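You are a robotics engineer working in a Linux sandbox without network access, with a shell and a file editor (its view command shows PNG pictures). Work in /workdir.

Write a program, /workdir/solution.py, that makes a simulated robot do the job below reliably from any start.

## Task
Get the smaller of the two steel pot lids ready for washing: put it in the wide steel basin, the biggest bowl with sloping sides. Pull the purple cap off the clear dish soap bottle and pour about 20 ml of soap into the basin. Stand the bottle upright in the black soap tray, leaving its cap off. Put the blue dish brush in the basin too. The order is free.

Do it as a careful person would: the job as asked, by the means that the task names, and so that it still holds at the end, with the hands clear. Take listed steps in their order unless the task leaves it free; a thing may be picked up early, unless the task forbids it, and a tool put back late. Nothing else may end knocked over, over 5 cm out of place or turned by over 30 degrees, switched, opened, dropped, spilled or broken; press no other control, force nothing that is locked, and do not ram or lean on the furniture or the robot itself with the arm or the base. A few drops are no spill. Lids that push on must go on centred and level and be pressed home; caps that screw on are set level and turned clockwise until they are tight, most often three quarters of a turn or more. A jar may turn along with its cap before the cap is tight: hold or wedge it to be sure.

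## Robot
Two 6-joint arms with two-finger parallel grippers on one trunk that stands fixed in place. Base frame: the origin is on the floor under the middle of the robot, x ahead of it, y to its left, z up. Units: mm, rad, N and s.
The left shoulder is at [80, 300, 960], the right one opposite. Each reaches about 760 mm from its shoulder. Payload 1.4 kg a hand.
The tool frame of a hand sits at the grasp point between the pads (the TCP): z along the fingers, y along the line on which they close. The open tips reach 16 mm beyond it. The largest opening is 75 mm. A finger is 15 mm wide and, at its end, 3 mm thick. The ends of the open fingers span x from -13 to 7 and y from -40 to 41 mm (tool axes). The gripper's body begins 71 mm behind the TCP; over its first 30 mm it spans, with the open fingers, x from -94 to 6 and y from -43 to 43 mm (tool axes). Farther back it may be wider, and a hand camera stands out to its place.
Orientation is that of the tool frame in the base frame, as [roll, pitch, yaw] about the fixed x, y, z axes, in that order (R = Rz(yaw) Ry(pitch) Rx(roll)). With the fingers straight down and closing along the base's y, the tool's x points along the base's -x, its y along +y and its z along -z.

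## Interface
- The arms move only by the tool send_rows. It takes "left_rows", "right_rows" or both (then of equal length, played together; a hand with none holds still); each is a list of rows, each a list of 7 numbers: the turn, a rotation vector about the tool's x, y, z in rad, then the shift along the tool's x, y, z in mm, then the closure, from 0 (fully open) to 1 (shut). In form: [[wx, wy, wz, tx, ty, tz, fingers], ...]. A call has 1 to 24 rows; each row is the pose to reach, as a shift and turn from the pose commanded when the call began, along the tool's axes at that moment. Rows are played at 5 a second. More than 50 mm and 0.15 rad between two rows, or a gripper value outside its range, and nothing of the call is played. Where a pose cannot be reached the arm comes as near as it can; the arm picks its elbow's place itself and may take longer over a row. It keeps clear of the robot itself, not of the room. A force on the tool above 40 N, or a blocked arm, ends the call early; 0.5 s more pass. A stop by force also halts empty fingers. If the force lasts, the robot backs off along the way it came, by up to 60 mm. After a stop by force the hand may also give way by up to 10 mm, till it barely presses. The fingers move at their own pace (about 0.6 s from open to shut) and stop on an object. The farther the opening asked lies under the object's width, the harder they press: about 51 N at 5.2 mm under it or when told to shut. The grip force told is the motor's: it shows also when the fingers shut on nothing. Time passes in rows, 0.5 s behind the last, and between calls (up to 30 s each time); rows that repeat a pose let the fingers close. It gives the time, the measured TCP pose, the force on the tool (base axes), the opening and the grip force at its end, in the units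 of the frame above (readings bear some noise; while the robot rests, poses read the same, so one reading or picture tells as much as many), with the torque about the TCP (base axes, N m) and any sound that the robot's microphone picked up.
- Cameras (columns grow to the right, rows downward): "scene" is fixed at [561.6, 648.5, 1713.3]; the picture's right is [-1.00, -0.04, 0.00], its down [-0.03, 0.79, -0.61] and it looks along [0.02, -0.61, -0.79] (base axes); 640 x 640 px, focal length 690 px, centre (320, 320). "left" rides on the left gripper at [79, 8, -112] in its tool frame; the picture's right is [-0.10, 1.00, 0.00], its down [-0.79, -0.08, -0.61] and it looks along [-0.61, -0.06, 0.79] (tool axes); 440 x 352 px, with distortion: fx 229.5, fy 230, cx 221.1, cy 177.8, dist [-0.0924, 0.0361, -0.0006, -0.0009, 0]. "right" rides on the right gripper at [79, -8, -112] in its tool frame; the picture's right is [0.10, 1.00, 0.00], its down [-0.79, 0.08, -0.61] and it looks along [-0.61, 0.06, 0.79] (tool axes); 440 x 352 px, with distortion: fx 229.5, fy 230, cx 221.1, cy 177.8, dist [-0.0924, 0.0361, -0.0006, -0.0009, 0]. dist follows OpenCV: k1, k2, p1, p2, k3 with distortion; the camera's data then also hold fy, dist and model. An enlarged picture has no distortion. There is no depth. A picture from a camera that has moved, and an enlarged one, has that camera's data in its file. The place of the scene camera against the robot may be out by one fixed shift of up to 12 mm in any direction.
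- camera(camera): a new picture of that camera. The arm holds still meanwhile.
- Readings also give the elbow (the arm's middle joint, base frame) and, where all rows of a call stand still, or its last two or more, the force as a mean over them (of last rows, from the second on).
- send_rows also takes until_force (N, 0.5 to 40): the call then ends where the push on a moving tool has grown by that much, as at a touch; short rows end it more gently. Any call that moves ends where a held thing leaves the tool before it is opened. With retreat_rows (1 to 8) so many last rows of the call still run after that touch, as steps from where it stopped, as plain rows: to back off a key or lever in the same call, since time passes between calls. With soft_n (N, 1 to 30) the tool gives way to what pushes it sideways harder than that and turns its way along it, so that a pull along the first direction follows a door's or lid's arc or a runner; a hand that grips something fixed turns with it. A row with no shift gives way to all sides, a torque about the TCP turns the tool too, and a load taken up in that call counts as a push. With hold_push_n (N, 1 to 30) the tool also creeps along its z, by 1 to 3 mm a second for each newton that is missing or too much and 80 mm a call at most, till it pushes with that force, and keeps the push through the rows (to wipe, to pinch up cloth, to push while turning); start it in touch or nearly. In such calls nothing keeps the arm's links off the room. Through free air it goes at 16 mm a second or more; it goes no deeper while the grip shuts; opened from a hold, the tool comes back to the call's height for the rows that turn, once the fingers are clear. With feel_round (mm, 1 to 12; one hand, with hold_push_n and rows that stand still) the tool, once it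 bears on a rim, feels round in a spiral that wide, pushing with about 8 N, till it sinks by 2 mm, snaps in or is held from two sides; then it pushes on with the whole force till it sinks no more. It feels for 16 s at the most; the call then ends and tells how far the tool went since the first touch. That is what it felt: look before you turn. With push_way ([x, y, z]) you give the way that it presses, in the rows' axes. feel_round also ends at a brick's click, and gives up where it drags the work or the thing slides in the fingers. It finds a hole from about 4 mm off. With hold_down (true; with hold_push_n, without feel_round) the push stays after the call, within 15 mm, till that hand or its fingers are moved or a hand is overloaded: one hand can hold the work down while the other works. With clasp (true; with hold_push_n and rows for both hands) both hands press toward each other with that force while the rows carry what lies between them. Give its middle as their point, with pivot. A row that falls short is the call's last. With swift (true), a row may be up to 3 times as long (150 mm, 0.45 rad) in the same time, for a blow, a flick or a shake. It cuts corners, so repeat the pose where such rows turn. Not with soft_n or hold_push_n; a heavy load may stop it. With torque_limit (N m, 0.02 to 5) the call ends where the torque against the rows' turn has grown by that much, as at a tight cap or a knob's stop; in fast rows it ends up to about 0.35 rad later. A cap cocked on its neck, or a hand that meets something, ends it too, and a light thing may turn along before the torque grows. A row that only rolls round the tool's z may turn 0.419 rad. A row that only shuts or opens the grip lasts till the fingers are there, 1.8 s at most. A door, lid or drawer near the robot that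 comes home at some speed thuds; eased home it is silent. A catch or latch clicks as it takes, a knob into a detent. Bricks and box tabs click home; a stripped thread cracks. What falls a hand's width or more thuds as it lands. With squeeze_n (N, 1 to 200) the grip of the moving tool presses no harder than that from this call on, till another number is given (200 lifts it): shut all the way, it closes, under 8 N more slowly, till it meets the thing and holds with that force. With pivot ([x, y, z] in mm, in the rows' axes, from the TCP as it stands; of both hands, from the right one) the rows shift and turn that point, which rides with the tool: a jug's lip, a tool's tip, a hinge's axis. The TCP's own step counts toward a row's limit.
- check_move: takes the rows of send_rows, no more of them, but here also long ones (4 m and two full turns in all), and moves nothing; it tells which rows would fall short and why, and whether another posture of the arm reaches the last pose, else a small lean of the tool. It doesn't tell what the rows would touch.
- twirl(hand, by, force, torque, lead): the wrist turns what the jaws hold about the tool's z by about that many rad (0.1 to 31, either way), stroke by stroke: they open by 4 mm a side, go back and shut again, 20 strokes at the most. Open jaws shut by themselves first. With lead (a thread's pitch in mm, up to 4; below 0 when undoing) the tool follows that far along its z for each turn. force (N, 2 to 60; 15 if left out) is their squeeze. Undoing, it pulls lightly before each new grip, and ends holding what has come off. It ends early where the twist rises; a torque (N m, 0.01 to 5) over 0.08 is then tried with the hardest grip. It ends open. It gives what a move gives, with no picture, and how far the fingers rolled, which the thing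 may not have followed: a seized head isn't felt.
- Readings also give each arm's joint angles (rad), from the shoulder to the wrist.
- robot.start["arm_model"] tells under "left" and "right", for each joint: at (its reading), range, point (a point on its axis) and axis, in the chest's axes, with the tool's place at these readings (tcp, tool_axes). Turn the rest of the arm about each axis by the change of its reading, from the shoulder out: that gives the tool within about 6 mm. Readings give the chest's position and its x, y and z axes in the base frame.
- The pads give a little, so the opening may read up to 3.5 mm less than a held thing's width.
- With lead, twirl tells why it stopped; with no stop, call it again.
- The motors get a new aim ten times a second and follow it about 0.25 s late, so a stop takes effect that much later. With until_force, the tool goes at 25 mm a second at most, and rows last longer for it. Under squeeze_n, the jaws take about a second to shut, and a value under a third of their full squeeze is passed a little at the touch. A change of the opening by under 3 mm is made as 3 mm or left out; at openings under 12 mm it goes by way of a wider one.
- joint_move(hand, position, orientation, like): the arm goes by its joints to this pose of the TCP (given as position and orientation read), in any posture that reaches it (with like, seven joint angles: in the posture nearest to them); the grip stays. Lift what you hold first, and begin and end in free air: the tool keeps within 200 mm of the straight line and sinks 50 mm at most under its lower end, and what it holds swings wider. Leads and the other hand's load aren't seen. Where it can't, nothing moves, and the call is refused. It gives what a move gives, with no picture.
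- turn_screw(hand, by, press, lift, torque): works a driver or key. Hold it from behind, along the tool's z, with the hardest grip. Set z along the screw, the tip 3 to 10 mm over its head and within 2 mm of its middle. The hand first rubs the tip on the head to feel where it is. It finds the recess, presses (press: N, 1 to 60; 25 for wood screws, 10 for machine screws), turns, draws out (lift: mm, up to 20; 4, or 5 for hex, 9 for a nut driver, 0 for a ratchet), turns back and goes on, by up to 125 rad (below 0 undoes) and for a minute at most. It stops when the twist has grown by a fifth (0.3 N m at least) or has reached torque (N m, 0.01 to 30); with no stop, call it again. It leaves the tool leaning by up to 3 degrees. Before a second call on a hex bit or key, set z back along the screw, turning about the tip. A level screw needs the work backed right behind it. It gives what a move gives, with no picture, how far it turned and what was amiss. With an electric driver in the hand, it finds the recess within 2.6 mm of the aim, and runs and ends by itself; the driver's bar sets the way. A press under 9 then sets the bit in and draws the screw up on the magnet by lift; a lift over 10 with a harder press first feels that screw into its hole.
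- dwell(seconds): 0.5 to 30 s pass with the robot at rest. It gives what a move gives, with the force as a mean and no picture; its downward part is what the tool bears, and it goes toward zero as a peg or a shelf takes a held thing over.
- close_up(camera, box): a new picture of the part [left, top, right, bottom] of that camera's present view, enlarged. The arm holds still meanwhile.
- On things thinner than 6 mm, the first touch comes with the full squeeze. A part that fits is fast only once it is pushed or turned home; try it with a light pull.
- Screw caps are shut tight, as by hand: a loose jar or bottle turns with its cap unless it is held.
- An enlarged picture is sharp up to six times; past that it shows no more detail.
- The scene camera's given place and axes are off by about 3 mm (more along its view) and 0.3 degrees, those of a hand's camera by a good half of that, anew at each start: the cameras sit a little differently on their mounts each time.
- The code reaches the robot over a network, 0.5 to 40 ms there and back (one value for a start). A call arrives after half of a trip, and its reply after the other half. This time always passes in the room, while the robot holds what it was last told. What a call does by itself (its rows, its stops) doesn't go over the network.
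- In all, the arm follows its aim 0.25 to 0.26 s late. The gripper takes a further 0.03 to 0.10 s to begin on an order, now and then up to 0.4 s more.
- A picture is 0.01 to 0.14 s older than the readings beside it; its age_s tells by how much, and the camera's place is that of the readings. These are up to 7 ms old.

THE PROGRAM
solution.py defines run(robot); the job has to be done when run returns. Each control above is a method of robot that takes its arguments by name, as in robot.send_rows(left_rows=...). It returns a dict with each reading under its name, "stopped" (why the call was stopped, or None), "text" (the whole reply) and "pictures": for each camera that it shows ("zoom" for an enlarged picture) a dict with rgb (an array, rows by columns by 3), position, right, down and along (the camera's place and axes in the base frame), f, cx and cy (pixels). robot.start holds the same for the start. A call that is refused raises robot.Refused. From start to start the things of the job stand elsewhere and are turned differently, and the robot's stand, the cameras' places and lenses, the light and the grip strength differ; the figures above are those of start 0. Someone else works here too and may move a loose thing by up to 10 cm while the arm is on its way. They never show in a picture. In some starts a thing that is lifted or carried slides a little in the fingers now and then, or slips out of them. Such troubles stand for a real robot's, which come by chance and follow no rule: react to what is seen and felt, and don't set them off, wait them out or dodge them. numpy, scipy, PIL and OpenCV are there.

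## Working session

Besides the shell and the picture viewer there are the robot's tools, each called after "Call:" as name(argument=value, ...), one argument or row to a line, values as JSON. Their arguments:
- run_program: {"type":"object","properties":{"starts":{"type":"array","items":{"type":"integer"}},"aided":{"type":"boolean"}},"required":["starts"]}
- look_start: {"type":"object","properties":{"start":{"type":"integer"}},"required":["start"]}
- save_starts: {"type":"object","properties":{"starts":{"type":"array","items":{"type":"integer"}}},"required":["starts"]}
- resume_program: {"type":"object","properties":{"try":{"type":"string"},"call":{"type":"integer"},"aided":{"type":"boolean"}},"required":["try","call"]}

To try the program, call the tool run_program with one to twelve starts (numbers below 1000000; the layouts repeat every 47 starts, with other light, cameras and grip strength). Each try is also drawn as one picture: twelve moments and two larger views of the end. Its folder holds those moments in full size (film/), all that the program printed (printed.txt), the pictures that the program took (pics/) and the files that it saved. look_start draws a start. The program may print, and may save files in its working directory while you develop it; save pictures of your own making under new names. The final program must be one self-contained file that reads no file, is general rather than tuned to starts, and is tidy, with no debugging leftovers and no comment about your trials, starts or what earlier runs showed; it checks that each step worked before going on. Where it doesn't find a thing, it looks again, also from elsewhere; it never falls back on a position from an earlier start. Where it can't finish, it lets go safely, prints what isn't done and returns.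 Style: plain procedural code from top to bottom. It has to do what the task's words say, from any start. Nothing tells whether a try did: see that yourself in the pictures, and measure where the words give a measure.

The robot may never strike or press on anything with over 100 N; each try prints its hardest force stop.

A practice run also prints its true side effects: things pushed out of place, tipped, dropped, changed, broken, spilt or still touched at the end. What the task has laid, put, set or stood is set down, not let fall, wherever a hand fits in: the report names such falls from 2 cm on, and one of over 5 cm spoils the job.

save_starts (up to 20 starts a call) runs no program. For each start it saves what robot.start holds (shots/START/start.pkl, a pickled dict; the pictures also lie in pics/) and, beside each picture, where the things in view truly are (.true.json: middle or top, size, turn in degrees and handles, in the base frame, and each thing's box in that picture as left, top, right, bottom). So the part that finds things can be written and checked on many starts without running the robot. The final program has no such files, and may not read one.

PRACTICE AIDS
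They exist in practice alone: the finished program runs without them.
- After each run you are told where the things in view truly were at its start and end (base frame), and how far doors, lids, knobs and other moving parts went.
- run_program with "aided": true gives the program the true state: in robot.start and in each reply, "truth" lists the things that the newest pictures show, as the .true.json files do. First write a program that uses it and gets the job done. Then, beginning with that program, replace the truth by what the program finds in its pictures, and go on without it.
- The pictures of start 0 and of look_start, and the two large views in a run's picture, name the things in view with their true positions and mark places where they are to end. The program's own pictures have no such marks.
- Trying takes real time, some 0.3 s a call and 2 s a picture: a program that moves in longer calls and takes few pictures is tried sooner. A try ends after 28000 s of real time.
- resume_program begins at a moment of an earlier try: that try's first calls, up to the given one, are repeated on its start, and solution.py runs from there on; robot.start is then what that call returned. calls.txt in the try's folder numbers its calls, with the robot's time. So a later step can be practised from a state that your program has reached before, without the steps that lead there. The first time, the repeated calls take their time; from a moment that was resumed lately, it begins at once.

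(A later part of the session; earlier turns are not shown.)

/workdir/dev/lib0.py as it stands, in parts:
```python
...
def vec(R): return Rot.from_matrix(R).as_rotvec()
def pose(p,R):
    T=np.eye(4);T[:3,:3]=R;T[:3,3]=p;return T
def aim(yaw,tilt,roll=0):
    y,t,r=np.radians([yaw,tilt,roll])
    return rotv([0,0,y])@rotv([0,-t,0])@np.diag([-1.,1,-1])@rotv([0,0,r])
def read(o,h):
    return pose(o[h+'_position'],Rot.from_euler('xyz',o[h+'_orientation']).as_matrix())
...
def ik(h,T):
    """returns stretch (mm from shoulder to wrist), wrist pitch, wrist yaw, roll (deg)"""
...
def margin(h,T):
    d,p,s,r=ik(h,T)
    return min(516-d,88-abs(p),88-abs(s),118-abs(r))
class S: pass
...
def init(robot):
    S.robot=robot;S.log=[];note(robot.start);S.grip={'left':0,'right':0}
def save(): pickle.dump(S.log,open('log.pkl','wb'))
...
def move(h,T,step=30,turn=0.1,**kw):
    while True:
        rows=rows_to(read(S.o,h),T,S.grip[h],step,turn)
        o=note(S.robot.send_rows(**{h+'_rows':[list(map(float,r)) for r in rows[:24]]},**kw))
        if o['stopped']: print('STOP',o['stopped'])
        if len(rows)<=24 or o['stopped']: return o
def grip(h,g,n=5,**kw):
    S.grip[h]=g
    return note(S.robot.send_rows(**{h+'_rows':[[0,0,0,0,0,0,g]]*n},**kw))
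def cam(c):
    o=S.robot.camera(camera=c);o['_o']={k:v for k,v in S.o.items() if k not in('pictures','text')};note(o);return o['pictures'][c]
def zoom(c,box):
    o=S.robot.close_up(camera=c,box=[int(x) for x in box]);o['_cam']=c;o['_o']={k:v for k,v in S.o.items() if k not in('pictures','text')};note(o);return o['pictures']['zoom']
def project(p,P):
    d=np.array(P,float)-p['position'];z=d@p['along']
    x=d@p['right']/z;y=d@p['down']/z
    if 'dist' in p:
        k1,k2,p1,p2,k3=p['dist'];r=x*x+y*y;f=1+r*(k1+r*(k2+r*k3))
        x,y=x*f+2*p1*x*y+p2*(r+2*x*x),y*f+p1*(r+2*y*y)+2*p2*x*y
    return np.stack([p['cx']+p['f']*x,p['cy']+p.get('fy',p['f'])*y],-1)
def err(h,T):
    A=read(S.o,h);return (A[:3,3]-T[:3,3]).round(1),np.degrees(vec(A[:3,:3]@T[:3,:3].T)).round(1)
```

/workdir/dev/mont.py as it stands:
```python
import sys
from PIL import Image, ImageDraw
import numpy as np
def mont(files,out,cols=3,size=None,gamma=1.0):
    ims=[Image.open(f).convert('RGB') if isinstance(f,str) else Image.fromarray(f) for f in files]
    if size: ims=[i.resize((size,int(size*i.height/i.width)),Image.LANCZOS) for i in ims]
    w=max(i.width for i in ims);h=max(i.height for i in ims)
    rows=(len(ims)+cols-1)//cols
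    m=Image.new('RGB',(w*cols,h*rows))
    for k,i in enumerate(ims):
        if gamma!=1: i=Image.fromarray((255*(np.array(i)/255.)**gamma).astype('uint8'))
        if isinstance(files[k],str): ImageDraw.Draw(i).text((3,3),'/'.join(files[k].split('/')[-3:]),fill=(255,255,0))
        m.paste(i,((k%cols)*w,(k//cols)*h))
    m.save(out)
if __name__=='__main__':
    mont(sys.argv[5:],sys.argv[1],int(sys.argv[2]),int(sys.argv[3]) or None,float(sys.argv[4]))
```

```bash
cd /workdir; cat > dev/e1.py <<'E'
def run(robot):
    init(robot)
    T={t['name']:t for t in robot.start['truth']}
    p=robot.start['pictures']['scene']
    lid=np.array(T['small steel lid']['handles'][0]);bot=np.array(T['dish soap bottle']['centre'])
    for P in [lid,bot,lid+[150,0,0],bot+[150,-100,-80]]:
        u,v=project(p,P);u=np.clip(u,140,500);v=np.clip(v,140,500)
        zoom('scene',[u-140,v-140,u+140,v+140])
    for h,y in [('left',300),('right',-300)]:
        move(h,pose([430,y,980],aim(0,15)))
        move(h,pose([500,y,1080],aim(0,40)));cam(h)
        move(h,pose([540,y,1120],aim(0,38)));cam(h)
    yaw=np.degrees(np.arctan2(lid[1]-300,lid[0]-60))
    for t,back in [(40,200),(55,120),(55,60),(55,30),(55,120),(65,120)]:
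        R=aim(yaw,t);G=pose(lid-back*R[:,2],R)
        if margin('left',G)<3: continue
        move('left',G);print(err('left',G),S.o['left_wrist_force']);move('left',G);print('  ',err('left',G));cam('left')
    move('left',pose([500,300,1080],aim(0,40)))
    yaw=(T['dish soap bottle']['yaw']+90)%180-90
    for t,back in [(45,200),(65,150),(65,100),(65,60),(65,150)]:
        R=aim(yaw,t);G=pose(bot-back*R[:,2],R)
        if margin('right',G)<3: continue
        move('right',G);print(err('right',G),S.o['right_wrist_force']);move('right',G);print('  ',err('right',G));cam('right')
    save()
E
cat dev/lib0.py dev/e1.py > solution.py
```

```text
(no output)
```

Call:
run_program(
  starts=[0,15,5],
  aided=true,
)

```text
start 0: the program ran to its end; ended at 31 s after 48 calls; force stops 0; side effects: none; picture: runs/006_start0/film.png
truly, at the start (base frame, mm): small steel lid middle [653.0, 311.0, 887.0], turned -163.0 degrees; steel basin middle [690.0, 60.0, 905.0], turned -180.0 degrees; dish soap bottle middle [650.0, -120.0, 942.0], turned 180.0 degrees; black soap tray top [670.0, -320.0, 863.0], turned 180.0 degrees; dish brush middle [670.0, -180.0, 880.0], turned -180.0 degrees; soap tray middle [675.0, -319.0, 877.0], turned 180.0 degrees; scouring pad middle [696.0, -329.0, 870.0]; bottle cap middle [650.0, -120.0, 1015.0], turned 180.0 degrees
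truly, at the end (base frame, mm): small steel lid middle [653.0, 311.0, 887.0], turned -163.0 degrees; steel basin middle [690.0, 60.0, 905.0], turned -180.0 degrees; dish soap bottle middle [650.0, -120.0, 942.0], turned 180.0 degrees; black soap tray top [670.0, -320.0, 863.0], turned 180.0 degrees; dish brush middle [670.0, -180.0, 880.0], turned -180.0 degrees; bottle cap middle [650.0, -120.0, 1015.0], turned 180.0 degrees; soap tray middle [675.0, -319.0, 877.0], turned 180.0 degrees; scouring pad middle [696.0, -329.0, 870.0]; teaspoon middle [895.0, -75.0, 867.0], turned 174.0 degrees; teaspoon middle [900.0, -120.0, 867.0], turned -170.0 degrees; small steel bowl middle [890.0, -225.0, 880.0], turned -180.0 degrees
(array([ 2.2, -1.7, -7.8]), array([ 0.1,  1.2, -0.2])) [8.0, -0.5, 5.7]
   (array([-0.7, -0.2, -0.1]), array([-0.1,  0.2,  0. ]))
(array([ 1.3, -0.8,  6. ]), array([-0. , -0.3,  0. ])) [6.4, -0.5, 1.2]
   (array([-1. ,  0.5, -0.3]), array([-0. ,  0.1,  0.1]))
(array([-4.1,  0.1,  0.9]), array([-0. ,  0.1,  0.1])) [-7.9, -0.5, -1.6]
   (array([1.8, 0.5, 2.1]), array([-0. , -0.4,  0.1]))
(array([-1.9,  0.9, -2.2]), array([-0. ,  0.3,  0.1])) [-8.2, -0.7, -0.4]
   (array([1.6, 0.4, 2.7]), array([-0. , -0.4,  0.1]))
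(array([7.7, 0.2, 0.7]), array([ 0. , -0.9, -0.2])) [6.3, 0.4, 1.1]
   (array([-1.4,  0.3, -4. ]), array([ 0. ,  0.6, -0.1]))
(array([-3. ,  1. , -2.9]), array([0.2, 1.1, 0.2])) [8.0, -0.1, -0.5]
   (array([-0.4, -0.2,  0.3]), array([-0. , -0.1,  0.1]))
(array([-0.1, -2.1, -3.1]), array([-0.1,  0.9,  0.4])) [0.8, -0.8, 1.3]
   (array([ 1. , -1.1, -3.3]), array([-0.2,  0.2, -0.4]))
(array([ 0.6,  3.2, -2.3]), array([ 0.3,  0.2, -0.4])) [5.4, 3.3, 1.3]
   (array([-1. ,  0.3,  0.5]), array([ 0.3, -0.1,  0.2]))
(array([-4.3, -2.3,  3.7]), array([-0.3, -0.2,  0. ])) [-7.6, -2.7, -2.1]
   (array([ 0.7,  0.2, -0.3]), array([-0.3, -0.2, -0.1]))
(array([0.8, 0.7, 1.1]), array([0.2, 0.2, 0.2])) [-6.7, -1.7, -0.2]
   (array([1.4, 1.1, 2.7]), array([ 0.4, -0.3,  0.3]))
(array([ 6.4,  0. , -5. ]), array([-0.2, -0.3, -0.1])) [7.5, 3.3, -0.2]
   (array([-0.9, -1.1, -1.3]), array([-0.4,  0.2, -0. ]))

start 15: the program ran to its end; ended at 29 s after 45 calls; force stops 0; side effects: none; picture: runs/006_start15/film.png
truly, at the start (base frame, mm): small steel lid middle [760.0, 315.0, 887.0], turned -63.0 degrees; steel basin middle [690.0, 60.0, 905.0], turned -180.0 degrees; dish soap bottle middle [648.0, -110.0, 942.0], turned 19.0 degrees; black soap tray top [670.0, -320.0, 863.0], turned 180.0 degrees; dish brush middle [670.0, -180.0, 880.0], turned -180.0 degrees; soap tray middle [675.0, -319.0, 877.0], turned 180.0 degrees; scouring pad middle [696.0, -329.0, 870.0]; bottle cap middle [648.0, -110.0, 1015.0], turned 19.0 degrees; kitchen scale tare button middle [614.0, 625.0, 879.0], slid to -0.0 (shut 0.0, open 2.0)
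truly, at the end (base frame, mm): small steel lid middle [760.0, 315.0, 887.0], turned -63.0 degrees; steel basin middle [690.0, 60.0, 905.0], turned -180.0 degrees; dish soap bottle middle [648.0, -110.0, 942.0], turned 19.0 degrees; black soap tray top [670.0, -320.0, 863.0], turned 180.0 degrees; dish brush middle [670.0, -180.0, 880.0], turned -180.0 degrees; bottle cap middle [648.0, -110.0, 1015.0], turned 19.0 degrees; soap tray middle [675.0, -319.0, 877.0], turned 180.0 degrees; scouring pad middle [696.0, -329.0, 870.0]; teaspoon middle [900.0, -120.0, 867.0], turned -170.0 degrees; teaspoon middle [895.0, -75.0, 867.0], turned 174.0 degrees; kitchen scale tare button middle [614.0, 625.0, 879.0], slid to -0.0 (shut 0.0, open 2.0); small steel bowl middle [890.0, -225.0, 880.0], turned -180.0 degrees
truly, parts that move: kitchen scale tare button slides from 0 (shut) to 2 (open) mm: -0 at the start, -0 to -0 on the way, -0 at the end; kettle switch turns from 0 (shut) to 14 (open) degrees: 0 at the start, 0 to 0 on the way, 0 at the end
(array([-0.9, -2.9,  1. ]), array([ 0.1,  0.2, -0.2])) [-4.3, -0.2, 0.9]
   (array([-0.9, -0.2,  0.2]), array([ 0. ,  0.3, -0. ]))
(array([ 1. , -0. , -0.3]), array([-0. , -0.7, -0.1])) [-14.0, -0.3, -3.0]
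   (array([ 0.8, -0.5, -0.3]), array([-0.1, -0.1,  0.2]))
(array([-1.1,  0.2,  2. ]), array([-0.1,  0.3,  0.1])) [-16.6, -0.4, -2.0]
   (array([-1. ,  0. ,  1.1]), array([-0.1,  0.3,  0. ]))
(array([  3.3,  -0.1, -11. ]), array([-0.1,  0.4,  0.1])) [9.9, 0.2, 1.2]
   (array([ 0.1,  0.1, -5.3]), array([-0.1,  0.4,  0.1]))
(array([-0.4,  0.4,  0.1]), array([ 0.3,  0.2, -0.2])) [8.4, -0.4, 0.6]
   (array([-0.2,  0.4, -0. ]), array([ 0.2,  0.1, -0.3]))
(array([ 2.6, -0.9, -5.5]), array([ 0. ,  1.3, -0.4])) [8.0, 2.4, 4.8]
   (array([-0.3, -0.1, -0.4]), array([-0. ,  0.3, -0.1]))
(array([ 2.6,  1.3, -0.4]), array([-0.2, -0.3,  0.2])) [5.8, 1.1, 0.3]
   (array([0.2, 0.7, 1.7]), array([ 0. , -0.4,  0. ]))
(array([-4.4, -2.6,  0. ]), array([-0. , -0.1,  0.1])) [-8.0, -2.9, -1.6]
   (array([ 0.7, -0.1,  1.9]), array([ 0.1, -0.5,  0.2]))
(array([-0.8, -1.1,  1.3]), array([-0.2,  0.3, -0.1])) [-6.8, -3.4, -0.7]
   (array([1.2, 0.3, 1.7]), array([ 0.1, -0.3, -0.2]))
(array([ 3.4,  3.7, -2.7]), array([ 0.4, -0.3,  0.3])) [4.1, 2.4, -1.3]
   (array([-0.3,  0.6, -0.7]), array([0.3, 0.2, 0.1]))

start 5: the program ran to its end; ended at 32 s after 48 calls; force stops 0; side effects: none; picture: runs/006_start5/film.png
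truly, at the start (base frame, mm): small steel lid middle [729.0, 377.0, 887.0], turned 17.0 degrees; steel basin middle [690.0, 110.0, 905.0], turned -180.0 degrees; dish soap bottle middle [650.0, -70.0, 942.0], turned -180.0 degrees; black soap tray top [670.0, -270.0, 863.0], turned 180.0 degrees; dish brush middle [670.0, -130.0, 880.0], turned -180.0 degrees; soap tray middle [675.0, -269.0, 877.0], turned 180.0 degrees; scouring pad middle [696.0, -279.0, 870.0]; bottle cap middle [650.0, -70.0, 1015.0], turned -180.0 degrees
truly, at the end (base frame, mm): small steel lid middle [729.0, 377.0, 887.0], turned 17.0 degrees; steel basin middle [690.0, 110.0, 905.0], turned -180.0 degrees; dish soap bottle middle [650.0, -70.0, 942.0], turned -180.0 degrees; black soap tray top [670.0, -270.0, 863.0], turned 180.0 degrees; dish brush middle [670.0, -130.0, 880.0], turned -180.0 degrees; bottle cap middle [650.0, -70.0, 1015.0], turned -180.0 degrees; soap tray middle [675.0, -269.0, 877.0], turned 180.0 degrees; scouring pad middle [696.0, -279.0, 870.0]; teaspoon middle [895.0, -25.0, 867.0], turned 174.0 degrees; teaspoon middle [900.0, -70.0, 867.0], turned -170.0 degrees; small steel bowl middle [890.0, -175.0, 880.0], turned -180.0 degrees; top drawer middle [829.0, -145.0, 724.0], slid to -0.0 (shut 0.0, open 515.0)
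truly, parts that move: kettle switch turns from 0 (shut) to 14 (open) degrees: 0 at the start, 0 to 0 on the way, 0 at the end; top drawer slides from 0 (shut) to 515 (open) mm: -0 at the start, -0 to -0 on the way, -0 at the end
(array([-3.1, -1.3, -4.1]), array([-0. ,  0.8, -0.1])) [-12.2, -1.3, -6.8]
   (array([ 1.1,  1.2, -1.2]), array([0.1, 0.1, 0.1]))
(array([  3.3,   2.1, -10.4]), array([-0.1,  0.9,  0. ])) [7.5, -0.5, 1.7]
   (array([-1. , -0.6,  0.4]), array([ 0.1, -0.2, -0.1]))
(array([-3.1, -0.6,  9.1]), array([ 0.2, -1.1, -0.1])) [-10.4, -2.1, -2.1]
   (array([1. , 0.1, 3.7]), array([ 0. , -0.1,  0.3]))
(array([-0.7, -1.4, -0.6]), array([-0.2, -0.2, -0. ])) [-13.3, -1.1, -0.9]
   (array([1.1, 0.1, 0.1]), array([-0.2,  0.2,  0.1]))
(array([  2.6,   0.2, -10.4]), array([-0.2,  1. ,  0.1])) [6.1, 1.3, -0.1]
   (array([-1.4, -0.4, -2.7]), array([ 0.1,  0.3, -0. ]))
(array([ 0.4,  0. , -0.3]), array([ 0.1,  0.3, -0.2])) [4.8, 1.1, 1.5]
   (array([-0.1,  0.2,  0.6]), array([ 0.2, -0.1,  0.1]))
(array([-6.7, -2. , -1.3]), array([-0.1,  1.2,  0. ])) [-4.8, -3.8, -2.8]
   (array([1.6, 2. , 2.3]), array([ 0.3, -0.5,  0.1]))
(array([  3.5,  -2.1, -10.2]), array([-0.3,  1.1, -0.5])) [5.8, 3.4, 1.0]
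   (array([ 0.1, -2.5,  1.9]), array([-0.1, -0.5,  0. ]))
(array([-4.5, -1.9,  2.1]), array([-0.2, -0.4, -0.3])) [-6.2, -3.6, -0.6]
   (array([0.9, 1.9, 3.1]), array([ 0.2, -0.4,  0.1]))
(array([ 1.4,  1. , -1.1]), array([ 0.1,  0.2, -0. ])) [-1.3, 1.2, 0.0]
   (array([ 1.6,  1.1, -0.9]), array([0.2, 0.2, 0.1]))
(array([ 2.8, -1.1, -2.1]), array([-0.2, -0.2,  0.6])) [5.3, 3.0, 0.8]
   (array([-1.2, -0.4, -2.5]), array([-0.5,  0.2, -0.1]))
```

```bash
cd /workdir; ls runs/006_start0/ runs/006_start0/pics | tr '\n' ' '; python3 dev/mont.py view/a.png 4 0 0.8 $(ls runs/006_start0/pics/*left.png | tail -n +2) $(ls runs/006_start0/pics/*right.png | tail -n +2)
```

```text
runs/006_start0/: calls.txt film film.png log.pkl pics printed.txt solution.py  runs/006_start0/pics: 000_left.json 000_left.png 000_right.json 000_right.png 000_scene.json 000_scene.png 001_zoom.json 001_zoom.png 002_zoom.json 002_zoom.png 003_zoom.json 003_zoom.png 004_zoom.json 004_zoom.png 007_left.json 007_left.png 009_left.json 009_left.png 013_right.json 013_right.png 015_right.json 015_right.png 018_left.json 018_left.png 022_left.json 022_left.png 025_left.json 025_left.png 028_left.json 028_left.png 032_left.json 032_left.png 035_left.json 035_left.png 040_right.json 040_right.png 043_right.json 043_right.png 046_right.json 046_right.png 050_right.json 050_right.png 053_right.json 053_right.png 
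```

View /workdir/view/a.png

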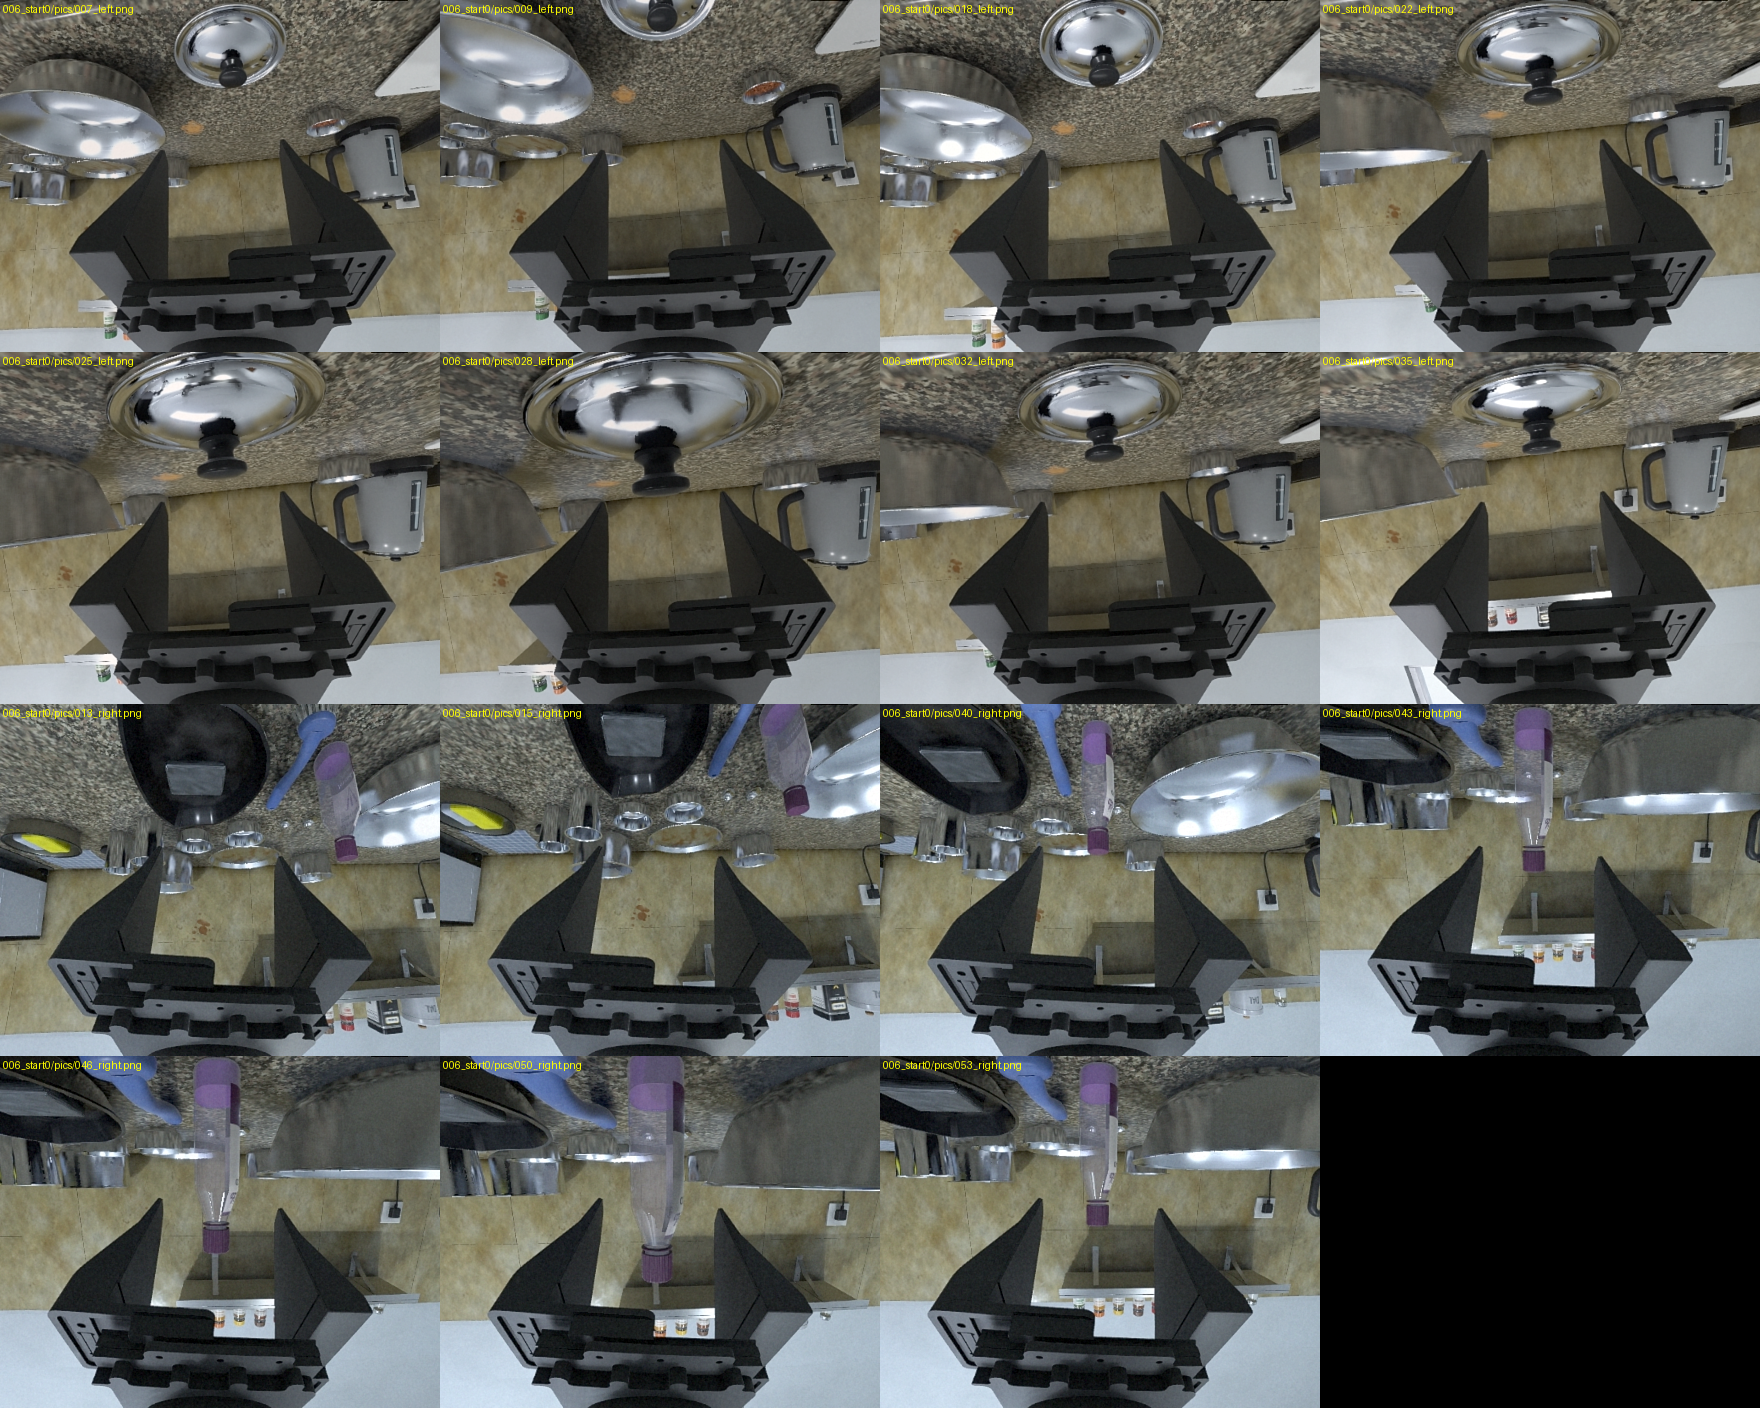

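```bash
cd /workdir; cat > dev/reg.py <<'E'
exec(open('dev/lib0.py').read())
import sys
X0,X1,Y0,Y1=450,1150,-650,750
def grid(res,z=860):
    x,y=np.meshgrid(np.arange(X0,X1,res),np.arange(Y0,Y1,res))
    return np.dstack([x,y,np.full(x.shape,z)]).astype(float)
def ortho(p,G):
    uv=project(p,G).astype(np.float32)
    d=G-p['position'];z=d@p['along']
    h,w=p['rgb'].shape[:2]
    ok=(z>20)&(uv[...,0]>1)&(uv[...,0]<w-2)&(uv[...,1]>1)&(uv[...,1]<h-2)&(z/np.linalg.norm(d,axis=-1)>0.55)
    im=cv2.remap(p['rgb'],uv[...,0],uv[...,1],cv2.INTER_CUBIC)
    im[~ok]=0
    # mm per px along worst direction
    r=np.linalg.norm(d,axis=-1);foot=r/p['f']*r/np.abs(d[...,2])
    return im,ok,foot
def hp(im,s1=1.2,s2=5):
    g=np.log(im.astype(np.float32).mean(2)+8)
    return cv2.GaussianBlur(g,(0,0),s1)-cv2.GaussianBlur(g,(0,0),s2)
def campose(p): return pose(p['position'],np.array([p['right'],p['down'],p['along']]).T)
def with_pose(p,C): return dict(p,position=C[:3,3],right=C[:3,0],down=C[:3,1],along=C[:3,2])
def register(p,M,G,verbose=False):
    K=np.array([[p['f'],0,p['cx']],[0,p.get('fy',p['f']),p['cy']],[0,0,1]])
    for search,half in [(50,14),(12,16),(4,16)]:
        im,ok,foot=ortho(p,G);H=hp(im)
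        ok=cv2.erode((ok&(foot<7)).astype('uint8'),np.ones((2*half+5,2*half+5)))
        A=[];B=[]
        for j in range(search+half,G.shape[0]-search-half-1,14):
            for i in range(search+half,G.shape[1]-search-half-1,14):
                if not ok[j,i]: continue
                r=cv2.matchTemplate(M[j-half-search:j+half+search+1,i-half-search:i+half+search+1],H[j-half:j+half+1,i-half:i+half+1],cv2.TM_CCOEFF_NORMED)
                _,m,_,(a,b)=cv2.minMaxLoc(r)
                if m>0.45 and 0<a<2*search and 0<b<2*search:
                    da=(r[b,a+1]-r[b,a-1])/(2*(2*r[b,a]-r[b,a+1]-r[b,a-1])+1e-9);db=(r[b+1,a]-r[b-1,a])/(2*(2*r[b,a]-r[b+1,a]-r[b-1,a])+1e-9)
                    A.append(G[j,i]+[a+da-search,b+db-search,0]);B.append(project(p,G[j,i]))
        if len(A)<8: return None,len(A)
        A=np.array(A);B=np.array(B)
        C=np.linalg.inv(campose(p))
        good,r,t,inl=cv2.solvePnPRansac(A,B,K,p.get('dist'),cv2.Rodrigues(C[:3,:3])[0],C[:3,3].copy().reshape(3,1),True,500,2.0 if search>20 else 1.0)
        if not good: return None,-len(A)
        if verbose: print(search,len(A),len(inl))
        p=with_pose(p,np.linalg.inv(pose(t.ravel(),cv2.Rodrigues(r)[0])))
    return p,len(inl)
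def make_map(pics,G):
    best=np.full(G.shape[:2],1e9);M=np.zeros(G.shape,np.uint8)
    for p in pics:
        im,ok,foot=ortho(p,G);s=ok&(foot<best);M[s]=im[s];best[s]=foot[s]
    return M
if __name__=='__main__':
  for run in sys.argv[1:]:
    L=pickle.load(open(run+'/log.pkl','rb'));G=grid(1.)
    pics=[L[0]['pictures']['scene']]+[o['pictures']['zoom'] for o in L if o.get('_cam')=='scene']
    MM=make_map(pics,G);cv2.imwrite('view/map.png',cv2.rotate(MM[...,::-1],cv2.ROTATE_90_COUNTERCLOCKWISE));M=hp(MM)
    print(run)
    for o in L[1:]:
        for h in ['left','right']:
            if h in o.get('pictures',{}):
                p=o['pictures'][h];T=read(o['_o'],h)
                q,n=register(p,M,G)
                if q is None: print(h,T[:3,3],'fail',n);continue
                E=campose(q)@np.linalg.inv(campose(p));T2=E@T
                print(h,T[:3,3],'tilt %.0f'%np.degrees(np.arccos(-T[2,2])),n,'dTCP',(T2-T)[:3,3].round(1),'dcam',(q['position']-p['position']).round(1),'rot',np.degrees(vec(E[:3,:3])).round(1),'tool',np.degrees(T[:3,:3].T@vec(E[:3,:3])).round(1))
E
time python3 dev/reg.py runs/006_start15 runs/006_start5 runs/006_start0
```

```text
runs/006_start15
left [ 499.   300.7 1077.5] tilt 39 24 dTCP [-28.5   2.9 -43. ] dcam [-32.8  -3.  -63.4] rot [-1.3 -8.6  2.8] tool [-0.8 -8.6 -3. ]
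left [ 538.1  300.2 1133.3] fail -32
right [ 497.6 -299.9 1079.4] fail -36
right [ 537.4 -299.4 1131. ] fail -15
left [660.8 312.7 975. ] tilt 55 25 dTCP [-12.2   2.9  -3.4] dcam [-11.8  -1.9 -14.9] rot [-1.8 -4.8  2. ] tool [-0.5 -4.7 -2.7]
left [711.7 313.4 940.1] fail 4
left [734.4 314.5 924.3] tilt 55 7 dTCP [-10.2   2.5  -0.6] dcam [ -9.8  -2.9 -12.5] rot [-1.6 -4.9  2.2] tool [-0.7 -4.9 -2.7]
left [661.8 313.  969.5] fail 5
left [651.1 313.1 956.7] fail -149
right [ 514.  -156.1 1083. ] fail -122
right [ 519.7 -153.6 1007.1] fail -78
right [ 563.  -139.6  986.2] fail 2
right [ 597.8 -127.4  969.1] fail -165
right [ 519.2 -153.7 1004.7] fail 0
runs/006_start5
left [ 500.2  300.9 1079.6] tilt 40 46 dTCP [-0.6  2.4  5.3] dcam [-0.8  3.   4.4] rot [-0.4 -0.3 -0.2] tool [ 0.4 -0.3 -0.1]
left [ 538.1  299.3 1133.5] fail -46
right [ 498.2 -300.1 1080.8] fail -20
right [ 541.6 -299.5 1132.9] fail -42
left [ 602.4  363.5 1058. ] tilt 40 22 dTCP [ -7.6   2.4 -10.3] dcam [ -9.2   3.2 -17. ] rot [-0.3 -2.9 -0.3] tool [ 0.7 -2.9 -0.2]
left [630.3 365.2 975.2] tilt 55 8 dTCP [1.1 2.  6.6] dcam [1.1 1.5 7.4] rot [-0.3  0.3  0.2] tool [-0.   0.3 -0.3]
left [681.2 371.5 944.1] tilt 55 8 dTCP [ 2.5  3.8 10.6] dcam [ 2.5  4.3 14.9] rot [-0.5  1.8 -0.2] tool [ 0.3  1.8 -0.1]
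left [705.7 374.3 923.3] tilt 55 7 dTCP [3.  0.4 8.5] dcam [ 3.1 -0.7 14.2] rot [-0.3  2.4  0.5] tool [-0.4  2.4 -0.3]
left [629.9 365.4 972.1] tilt 55 8 dTCP [ 6.8  3.3 14.3] dcam [ 7.   3.7 21.5] rot [-0.5  3.  -0.2] tool [ 0.2  3.  -0.1]
left [620.9 364.8 957.3] fail 0
right [ 510.2  -68.  1085.7] tilt 45 7 dTCP [-27.2  13.3 -56.6] dcam [-29.1  16.  -74.2] rot [-4.2 -7.6 -0.7] tool [ 3.4 -7.6 -2.5]
right [ 514.2  -72.5 1007.3] fail -192
right [560.3 -68.1 987.4] fail -182
right [597.2 -68.9 966.5] fail -172
right [ 512.9  -70.4 1002.9] fail -198
runs/006_start0
left [ 498.2  300.3 1076.5] fail -16
left [ 537.9  301.4 1134.6] tilt 40 16 dTCP [-6.6 -3.1 -1.5] dcam [-7.4  0.6 -5.9] rot [ 0.6 -1.9 -1.7] tool [ 0.6 -1.9  1.7]
right [ 499.9 -301.  1080.8] fail -13
right [ 538.5 -298.8 1130.7] fail -140
left [ 523.8  308.4 1059.1] tilt 40 21 dTCP [-2.6 -6.4  3.6] dcam [-3.  -3.   1.4] rot [ 0.8 -1.  -1.7] tool [ 0.5 -1.   1.8]
left [553.7 309.7 974.5] fail 4
left [605.7 310.6 942.5] fail 1
left [630.  310.9 925.9] fail -83
left [553.3 309.5 970.8] fail 3
left [543.9 308.8 957. ] tilt 65 5 dTCP [19.2 -1.4 -2.4] dcam [20.6 13.  -3.2] rot [-0.1 -0.3 -6.1] tool [ 5.6 -0.3  2.5]
right [ 509.6 -121.1 1080.1] fail -17
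right [ 513.1 -119.7 1005.9] fail -171
right [ 560.1 -119.8  984. ] fail -160
right [ 597.  -118.9  970.1] fail -143
right [ 513.2 -121.1 1004.1] fail -175/workdir/dev/reg.py:8: RuntimeWarning: overflow encountered in cast
  uv=project(p,G).astype(np.float32)

real	2m18.537s
user	2m9.091s
sys	0m10.559s
```

```bash
cd /workdir; cat > dev/t2.py <<'E'
exec(open('dev/reg.py').read().split("if __name__")[0])
from mont import mont
L=pickle.load(open('runs/006_start0/log.pkl','rb'));G=grid(1.)
pics=[L[0]['pictures']['scene']]+[o['pictures']['zoom'] for o in L if o.get('_cam')=='scene']
ims=[make_map(pics,G)]
P=[o['pictures'][h] for o in L[1:] for h in ['left','right'] if h in o.get('pictures',{})]
for k in [1,5,3]: ims.append(ortho(P[k],G)[0])
mont([np.ascontiguousarray(np.rot90(i)[150:,150:1250]) for i in ims],'view/a.png',2,900,0.7)
E
cd /workdir; PYTHONPATH=dev python3 dev/t2.py 2>/dev/null
```

```text
(no output)
```

View /workdir/view/a.png

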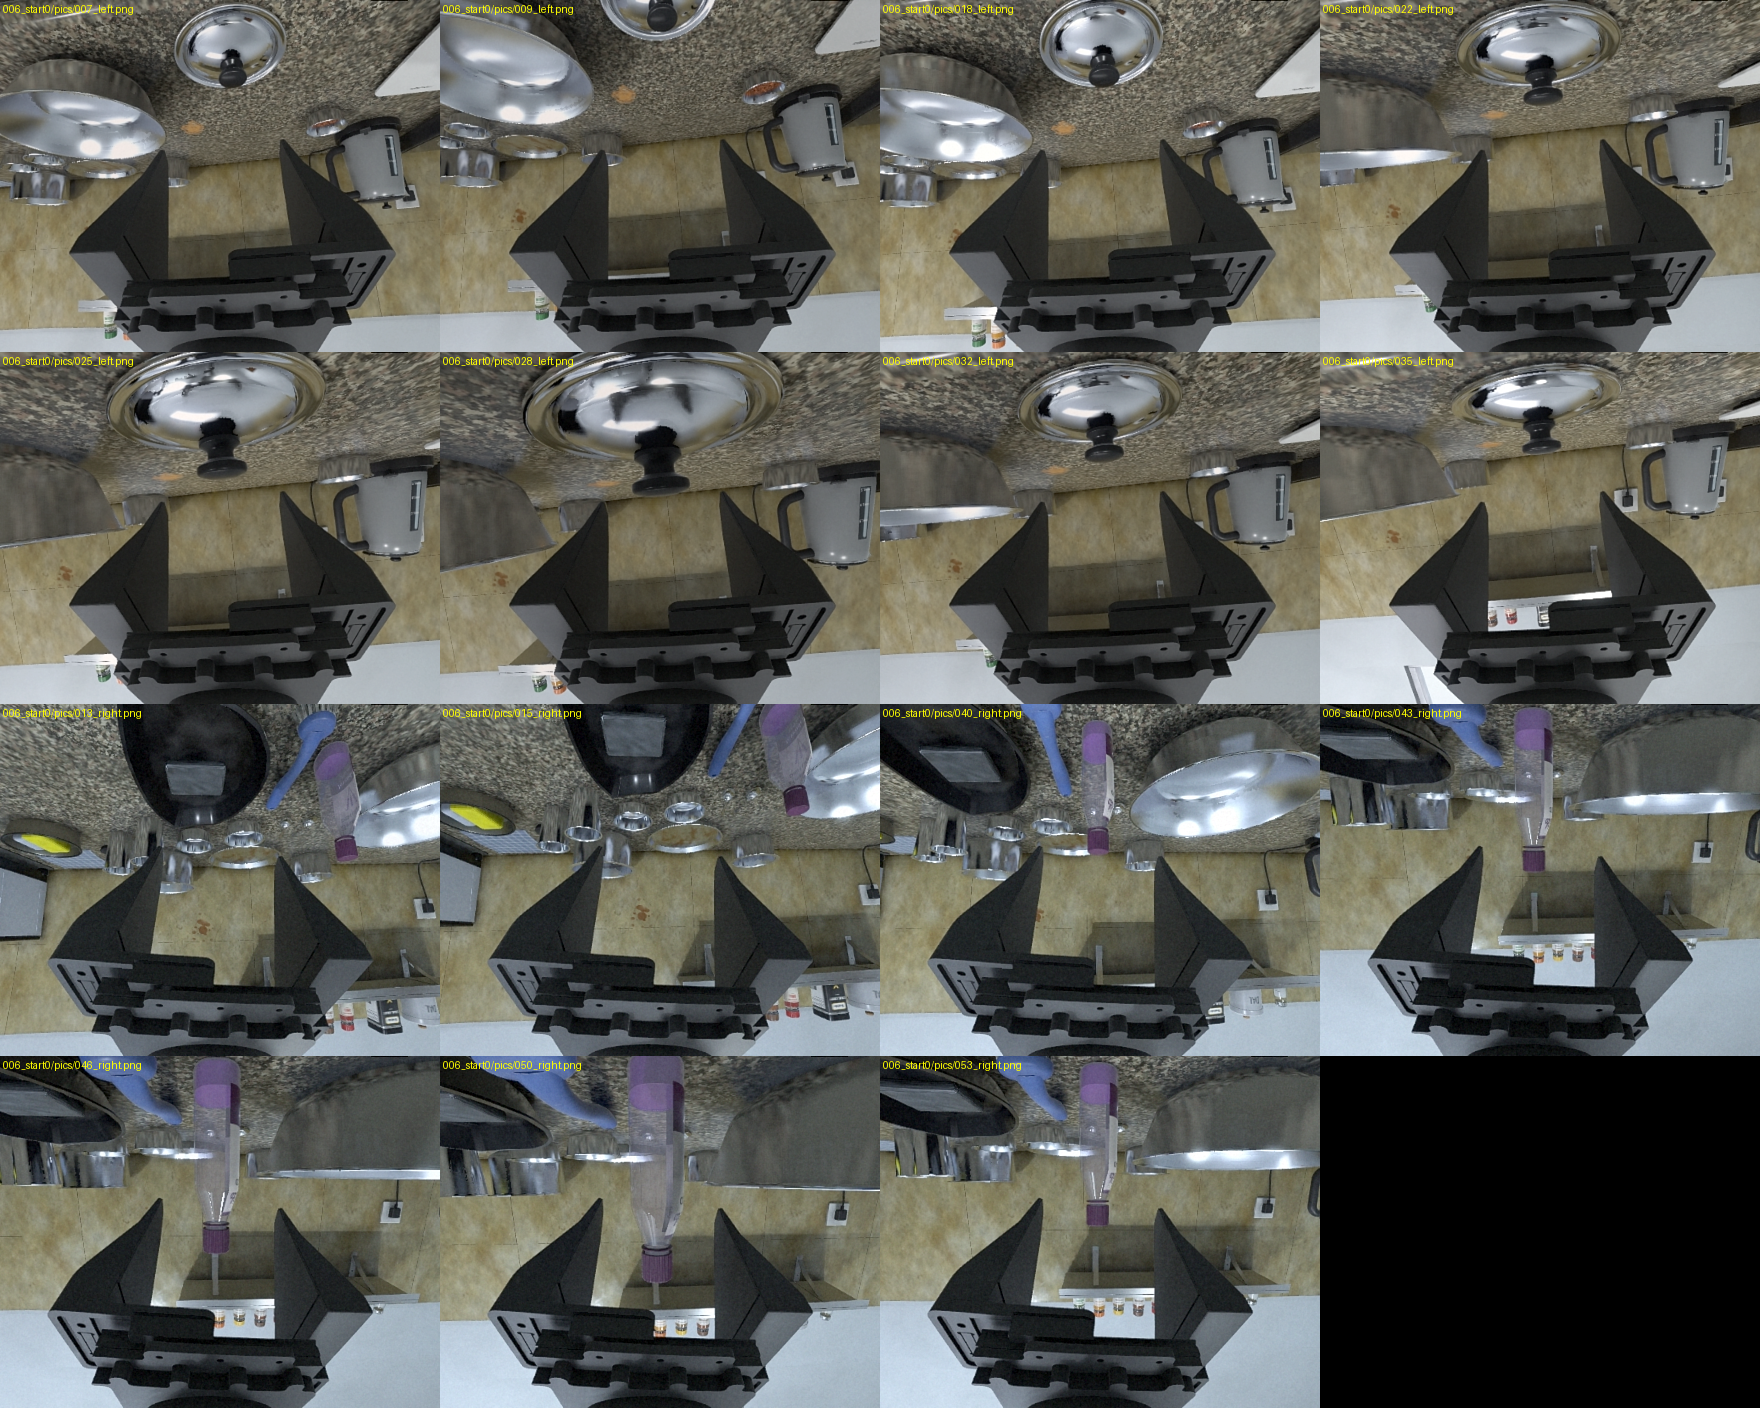

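```bash
cd /workdir; sed -i 's/^from mont import mont/from mont import mont/' dev/t2.py; rm view/a.png; PYTHONPATH=dev python3 dev/t2.py 2>&1 | tail -5; ls view
```

```text
    exec(open('dev/reg.py').read().split("if __name__")[0])
    ~~~~^^^^^^^^^^^^^^^^^^^^^^^^^^^^^^^^^^^^^^^^^^^^^^^^^^^
  File "<string>", line 1, in <module>
  File "<string>", line 1, in <module>
ModuleNotFoundError: No module named 'cv2'
all0.png
all12.png
all24.png
all36.png
map.png
```

```bash
cd /workdir; python3 dev/t2.py 2>&1 | tail -5; ls view
```

```text
a.png
all0.png
all12.png
all24.png
all36.png
map.png
```

View /workdir/view/a.png

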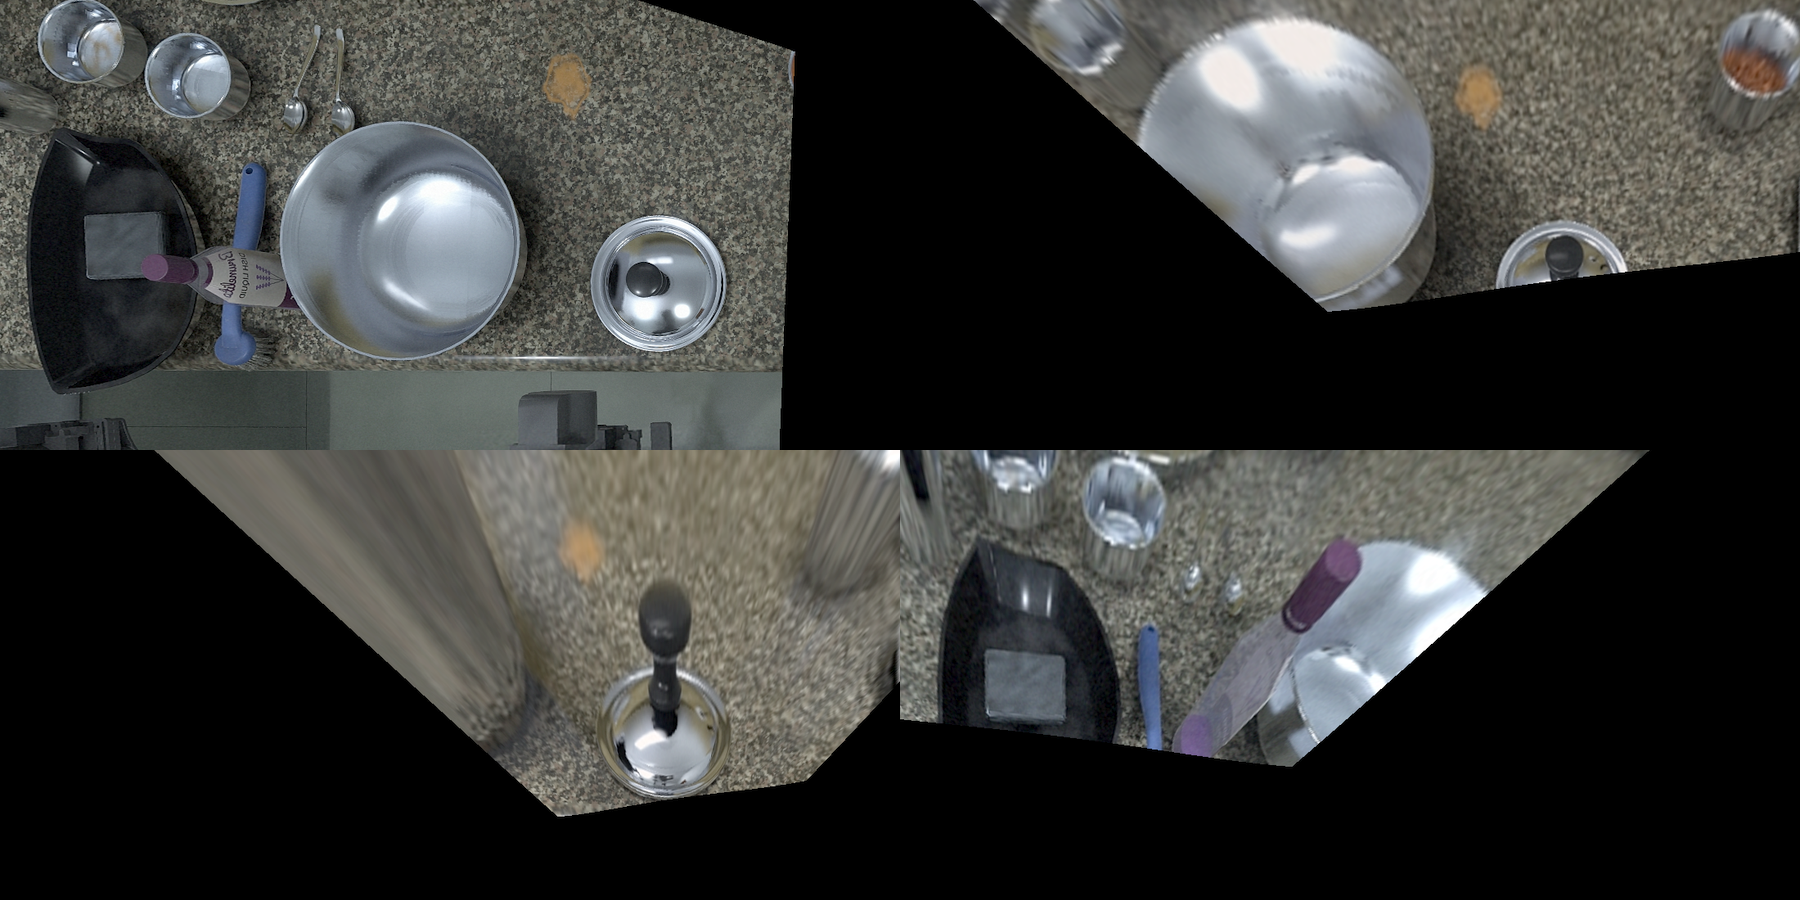

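```bash
cd /workdir; cat > dev/e2.py <<'E'
def run(robot):
    init(robot)
    p=robot.start['pictures']['scene']
    h='left'
    move(h,pose([430,300,980],aim(0,15)))
    P=np.array([600,200,1120.])
    move(h,pose([500,300,1080],aim(0,50)))
    v=p['position']-P;v/=np.linalg.norm(v)
    z=np.array([1.,0,-0.2]);z-=v*(z@v);z/=np.linalg.norm(z)
    for R in [np.array([np.cross(v,z),v,z]).T, np.array([-v,np.cross(z,-v),z]).T]:
        G=pose(P,R);print(ik(h,G))
        move(h,G);move(h,G)
        for g in [0,1]:
            grip(h,g)
            u,w=project(p,P+R@[-20,0,-70])
            zoom('scene',[u-130,w-130,u+130,w+130])
    save()
E
cat dev/lib0.py dev/e2.py > solution.py
cat > dev/t3.py <<'E'
exec(open('dev/lib0.py').read())
from mont import mont
import glob
L=pickle.load(open(sorted(glob.glob('runs/*start0'))[-1]+'/log.pkl','rb'))
ims=[]
for k,o in enumerate([o for o in L if '_cam' in o]):
    T=read(o['_o'],'left');p=o['pictures']['zoom']
    a,b=np.meshgrid(np.arange(-190,40,1/3.),np.arange(-110,110,1/3.))
    Q=np.dstack([b,0*a,a]) if k<2 else np.dstack([0*a-44,b,a])
    uv=project(p,Q@T[:3,:3].T+T[:3,3]).astype('float32')
    im=(255*(cv2.remap(p['rgb'],uv[...,0],uv[...,1],cv2.INTER_CUBIC)/255.)**0.5).astype('uint8')
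    for s in range(-180,40,20):
        cv2.line(im,((s+190)*3,0),((s+190)*3,660),(255,255,0) if s==0 else (0,160,160),1);cv2.putText(im,str(s),((s+190)*3+2,12),0,.4,(255,255,0))
    for s in range(-100,110,20):
        cv2.line(im,(0,(s+110)*3),(690,(s+110)*3),(255,255,0) if s==0 else (0,160,160),1);cv2.putText(im,str(s),(2,(s+110)*3-2),0,.4,(255,255,0))
    ims.append(im)
mont(ims,'view/a.png',2)
E
```

```text
(no output)
```

Call:
run_program(
  starts=[0],
)

```text
start 0: the program ran to its end; ended at 19 s after 14 calls; force stops 0; side effects: none; picture: runs/007_start0/film.png
truly, at the start (base frame, mm): small steel lid middle [653.0, 311.0, 887.0], turned -163.0 degrees; steel basin middle [690.0, 60.0, 905.0], turned -180.0 degrees; dish soap bottle middle [650.0, -120.0, 942.0], turned 180.0 degrees; black soap tray top [670.0, -320.0, 863.0], turned 180.0 degrees; dish brush middle [670.0, -180.0, 880.0], turned -180.0 degrees; soap tray middle [675.0, -319.0, 877.0], turned 180.0 degrees; scouring pad middle [696.0, -329.0, 870.0]; bottle cap middle [650.0, -120.0, 1015.0], turned 180.0 degrees
truly, at the end (base frame, mm): small steel lid middle [653.0, 311.0, 887.0], turned -163.0 degrees; steel basin middle [690.0, 60.0, 905.0], turned -180.0 degrees; dish soap bottle middle [650.0, -120.0, 942.0], turned 180.0 degrees; black soap tray top [670.0, -320.0, 863.0], turned 180.0 degrees; dish brush middle [670.0, -180.0, 880.0], turned -180.0 degrees; soap tray middle [675.0, -319.0, 877.0], turned 180.0 degrees; scouring pad middle [696.0, -329.0, 870.0]; bottle cap middle [650.0, -120.0, 1015.0], turned 180.0 degrees
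(np.float64(371.98601905367025), np.float64(-25.347039603582385), np.float64(29.58954979538855), np.float64(51.80730044181033))
(np.float64(354.4151285761205), np.float64(-24.970946298472438), np.float64(21.562334699630654), np.float64(-37.8753023204787))
```

```bash
cd /workdir; python3 dev/t3.py
```

```text
(no output)
```

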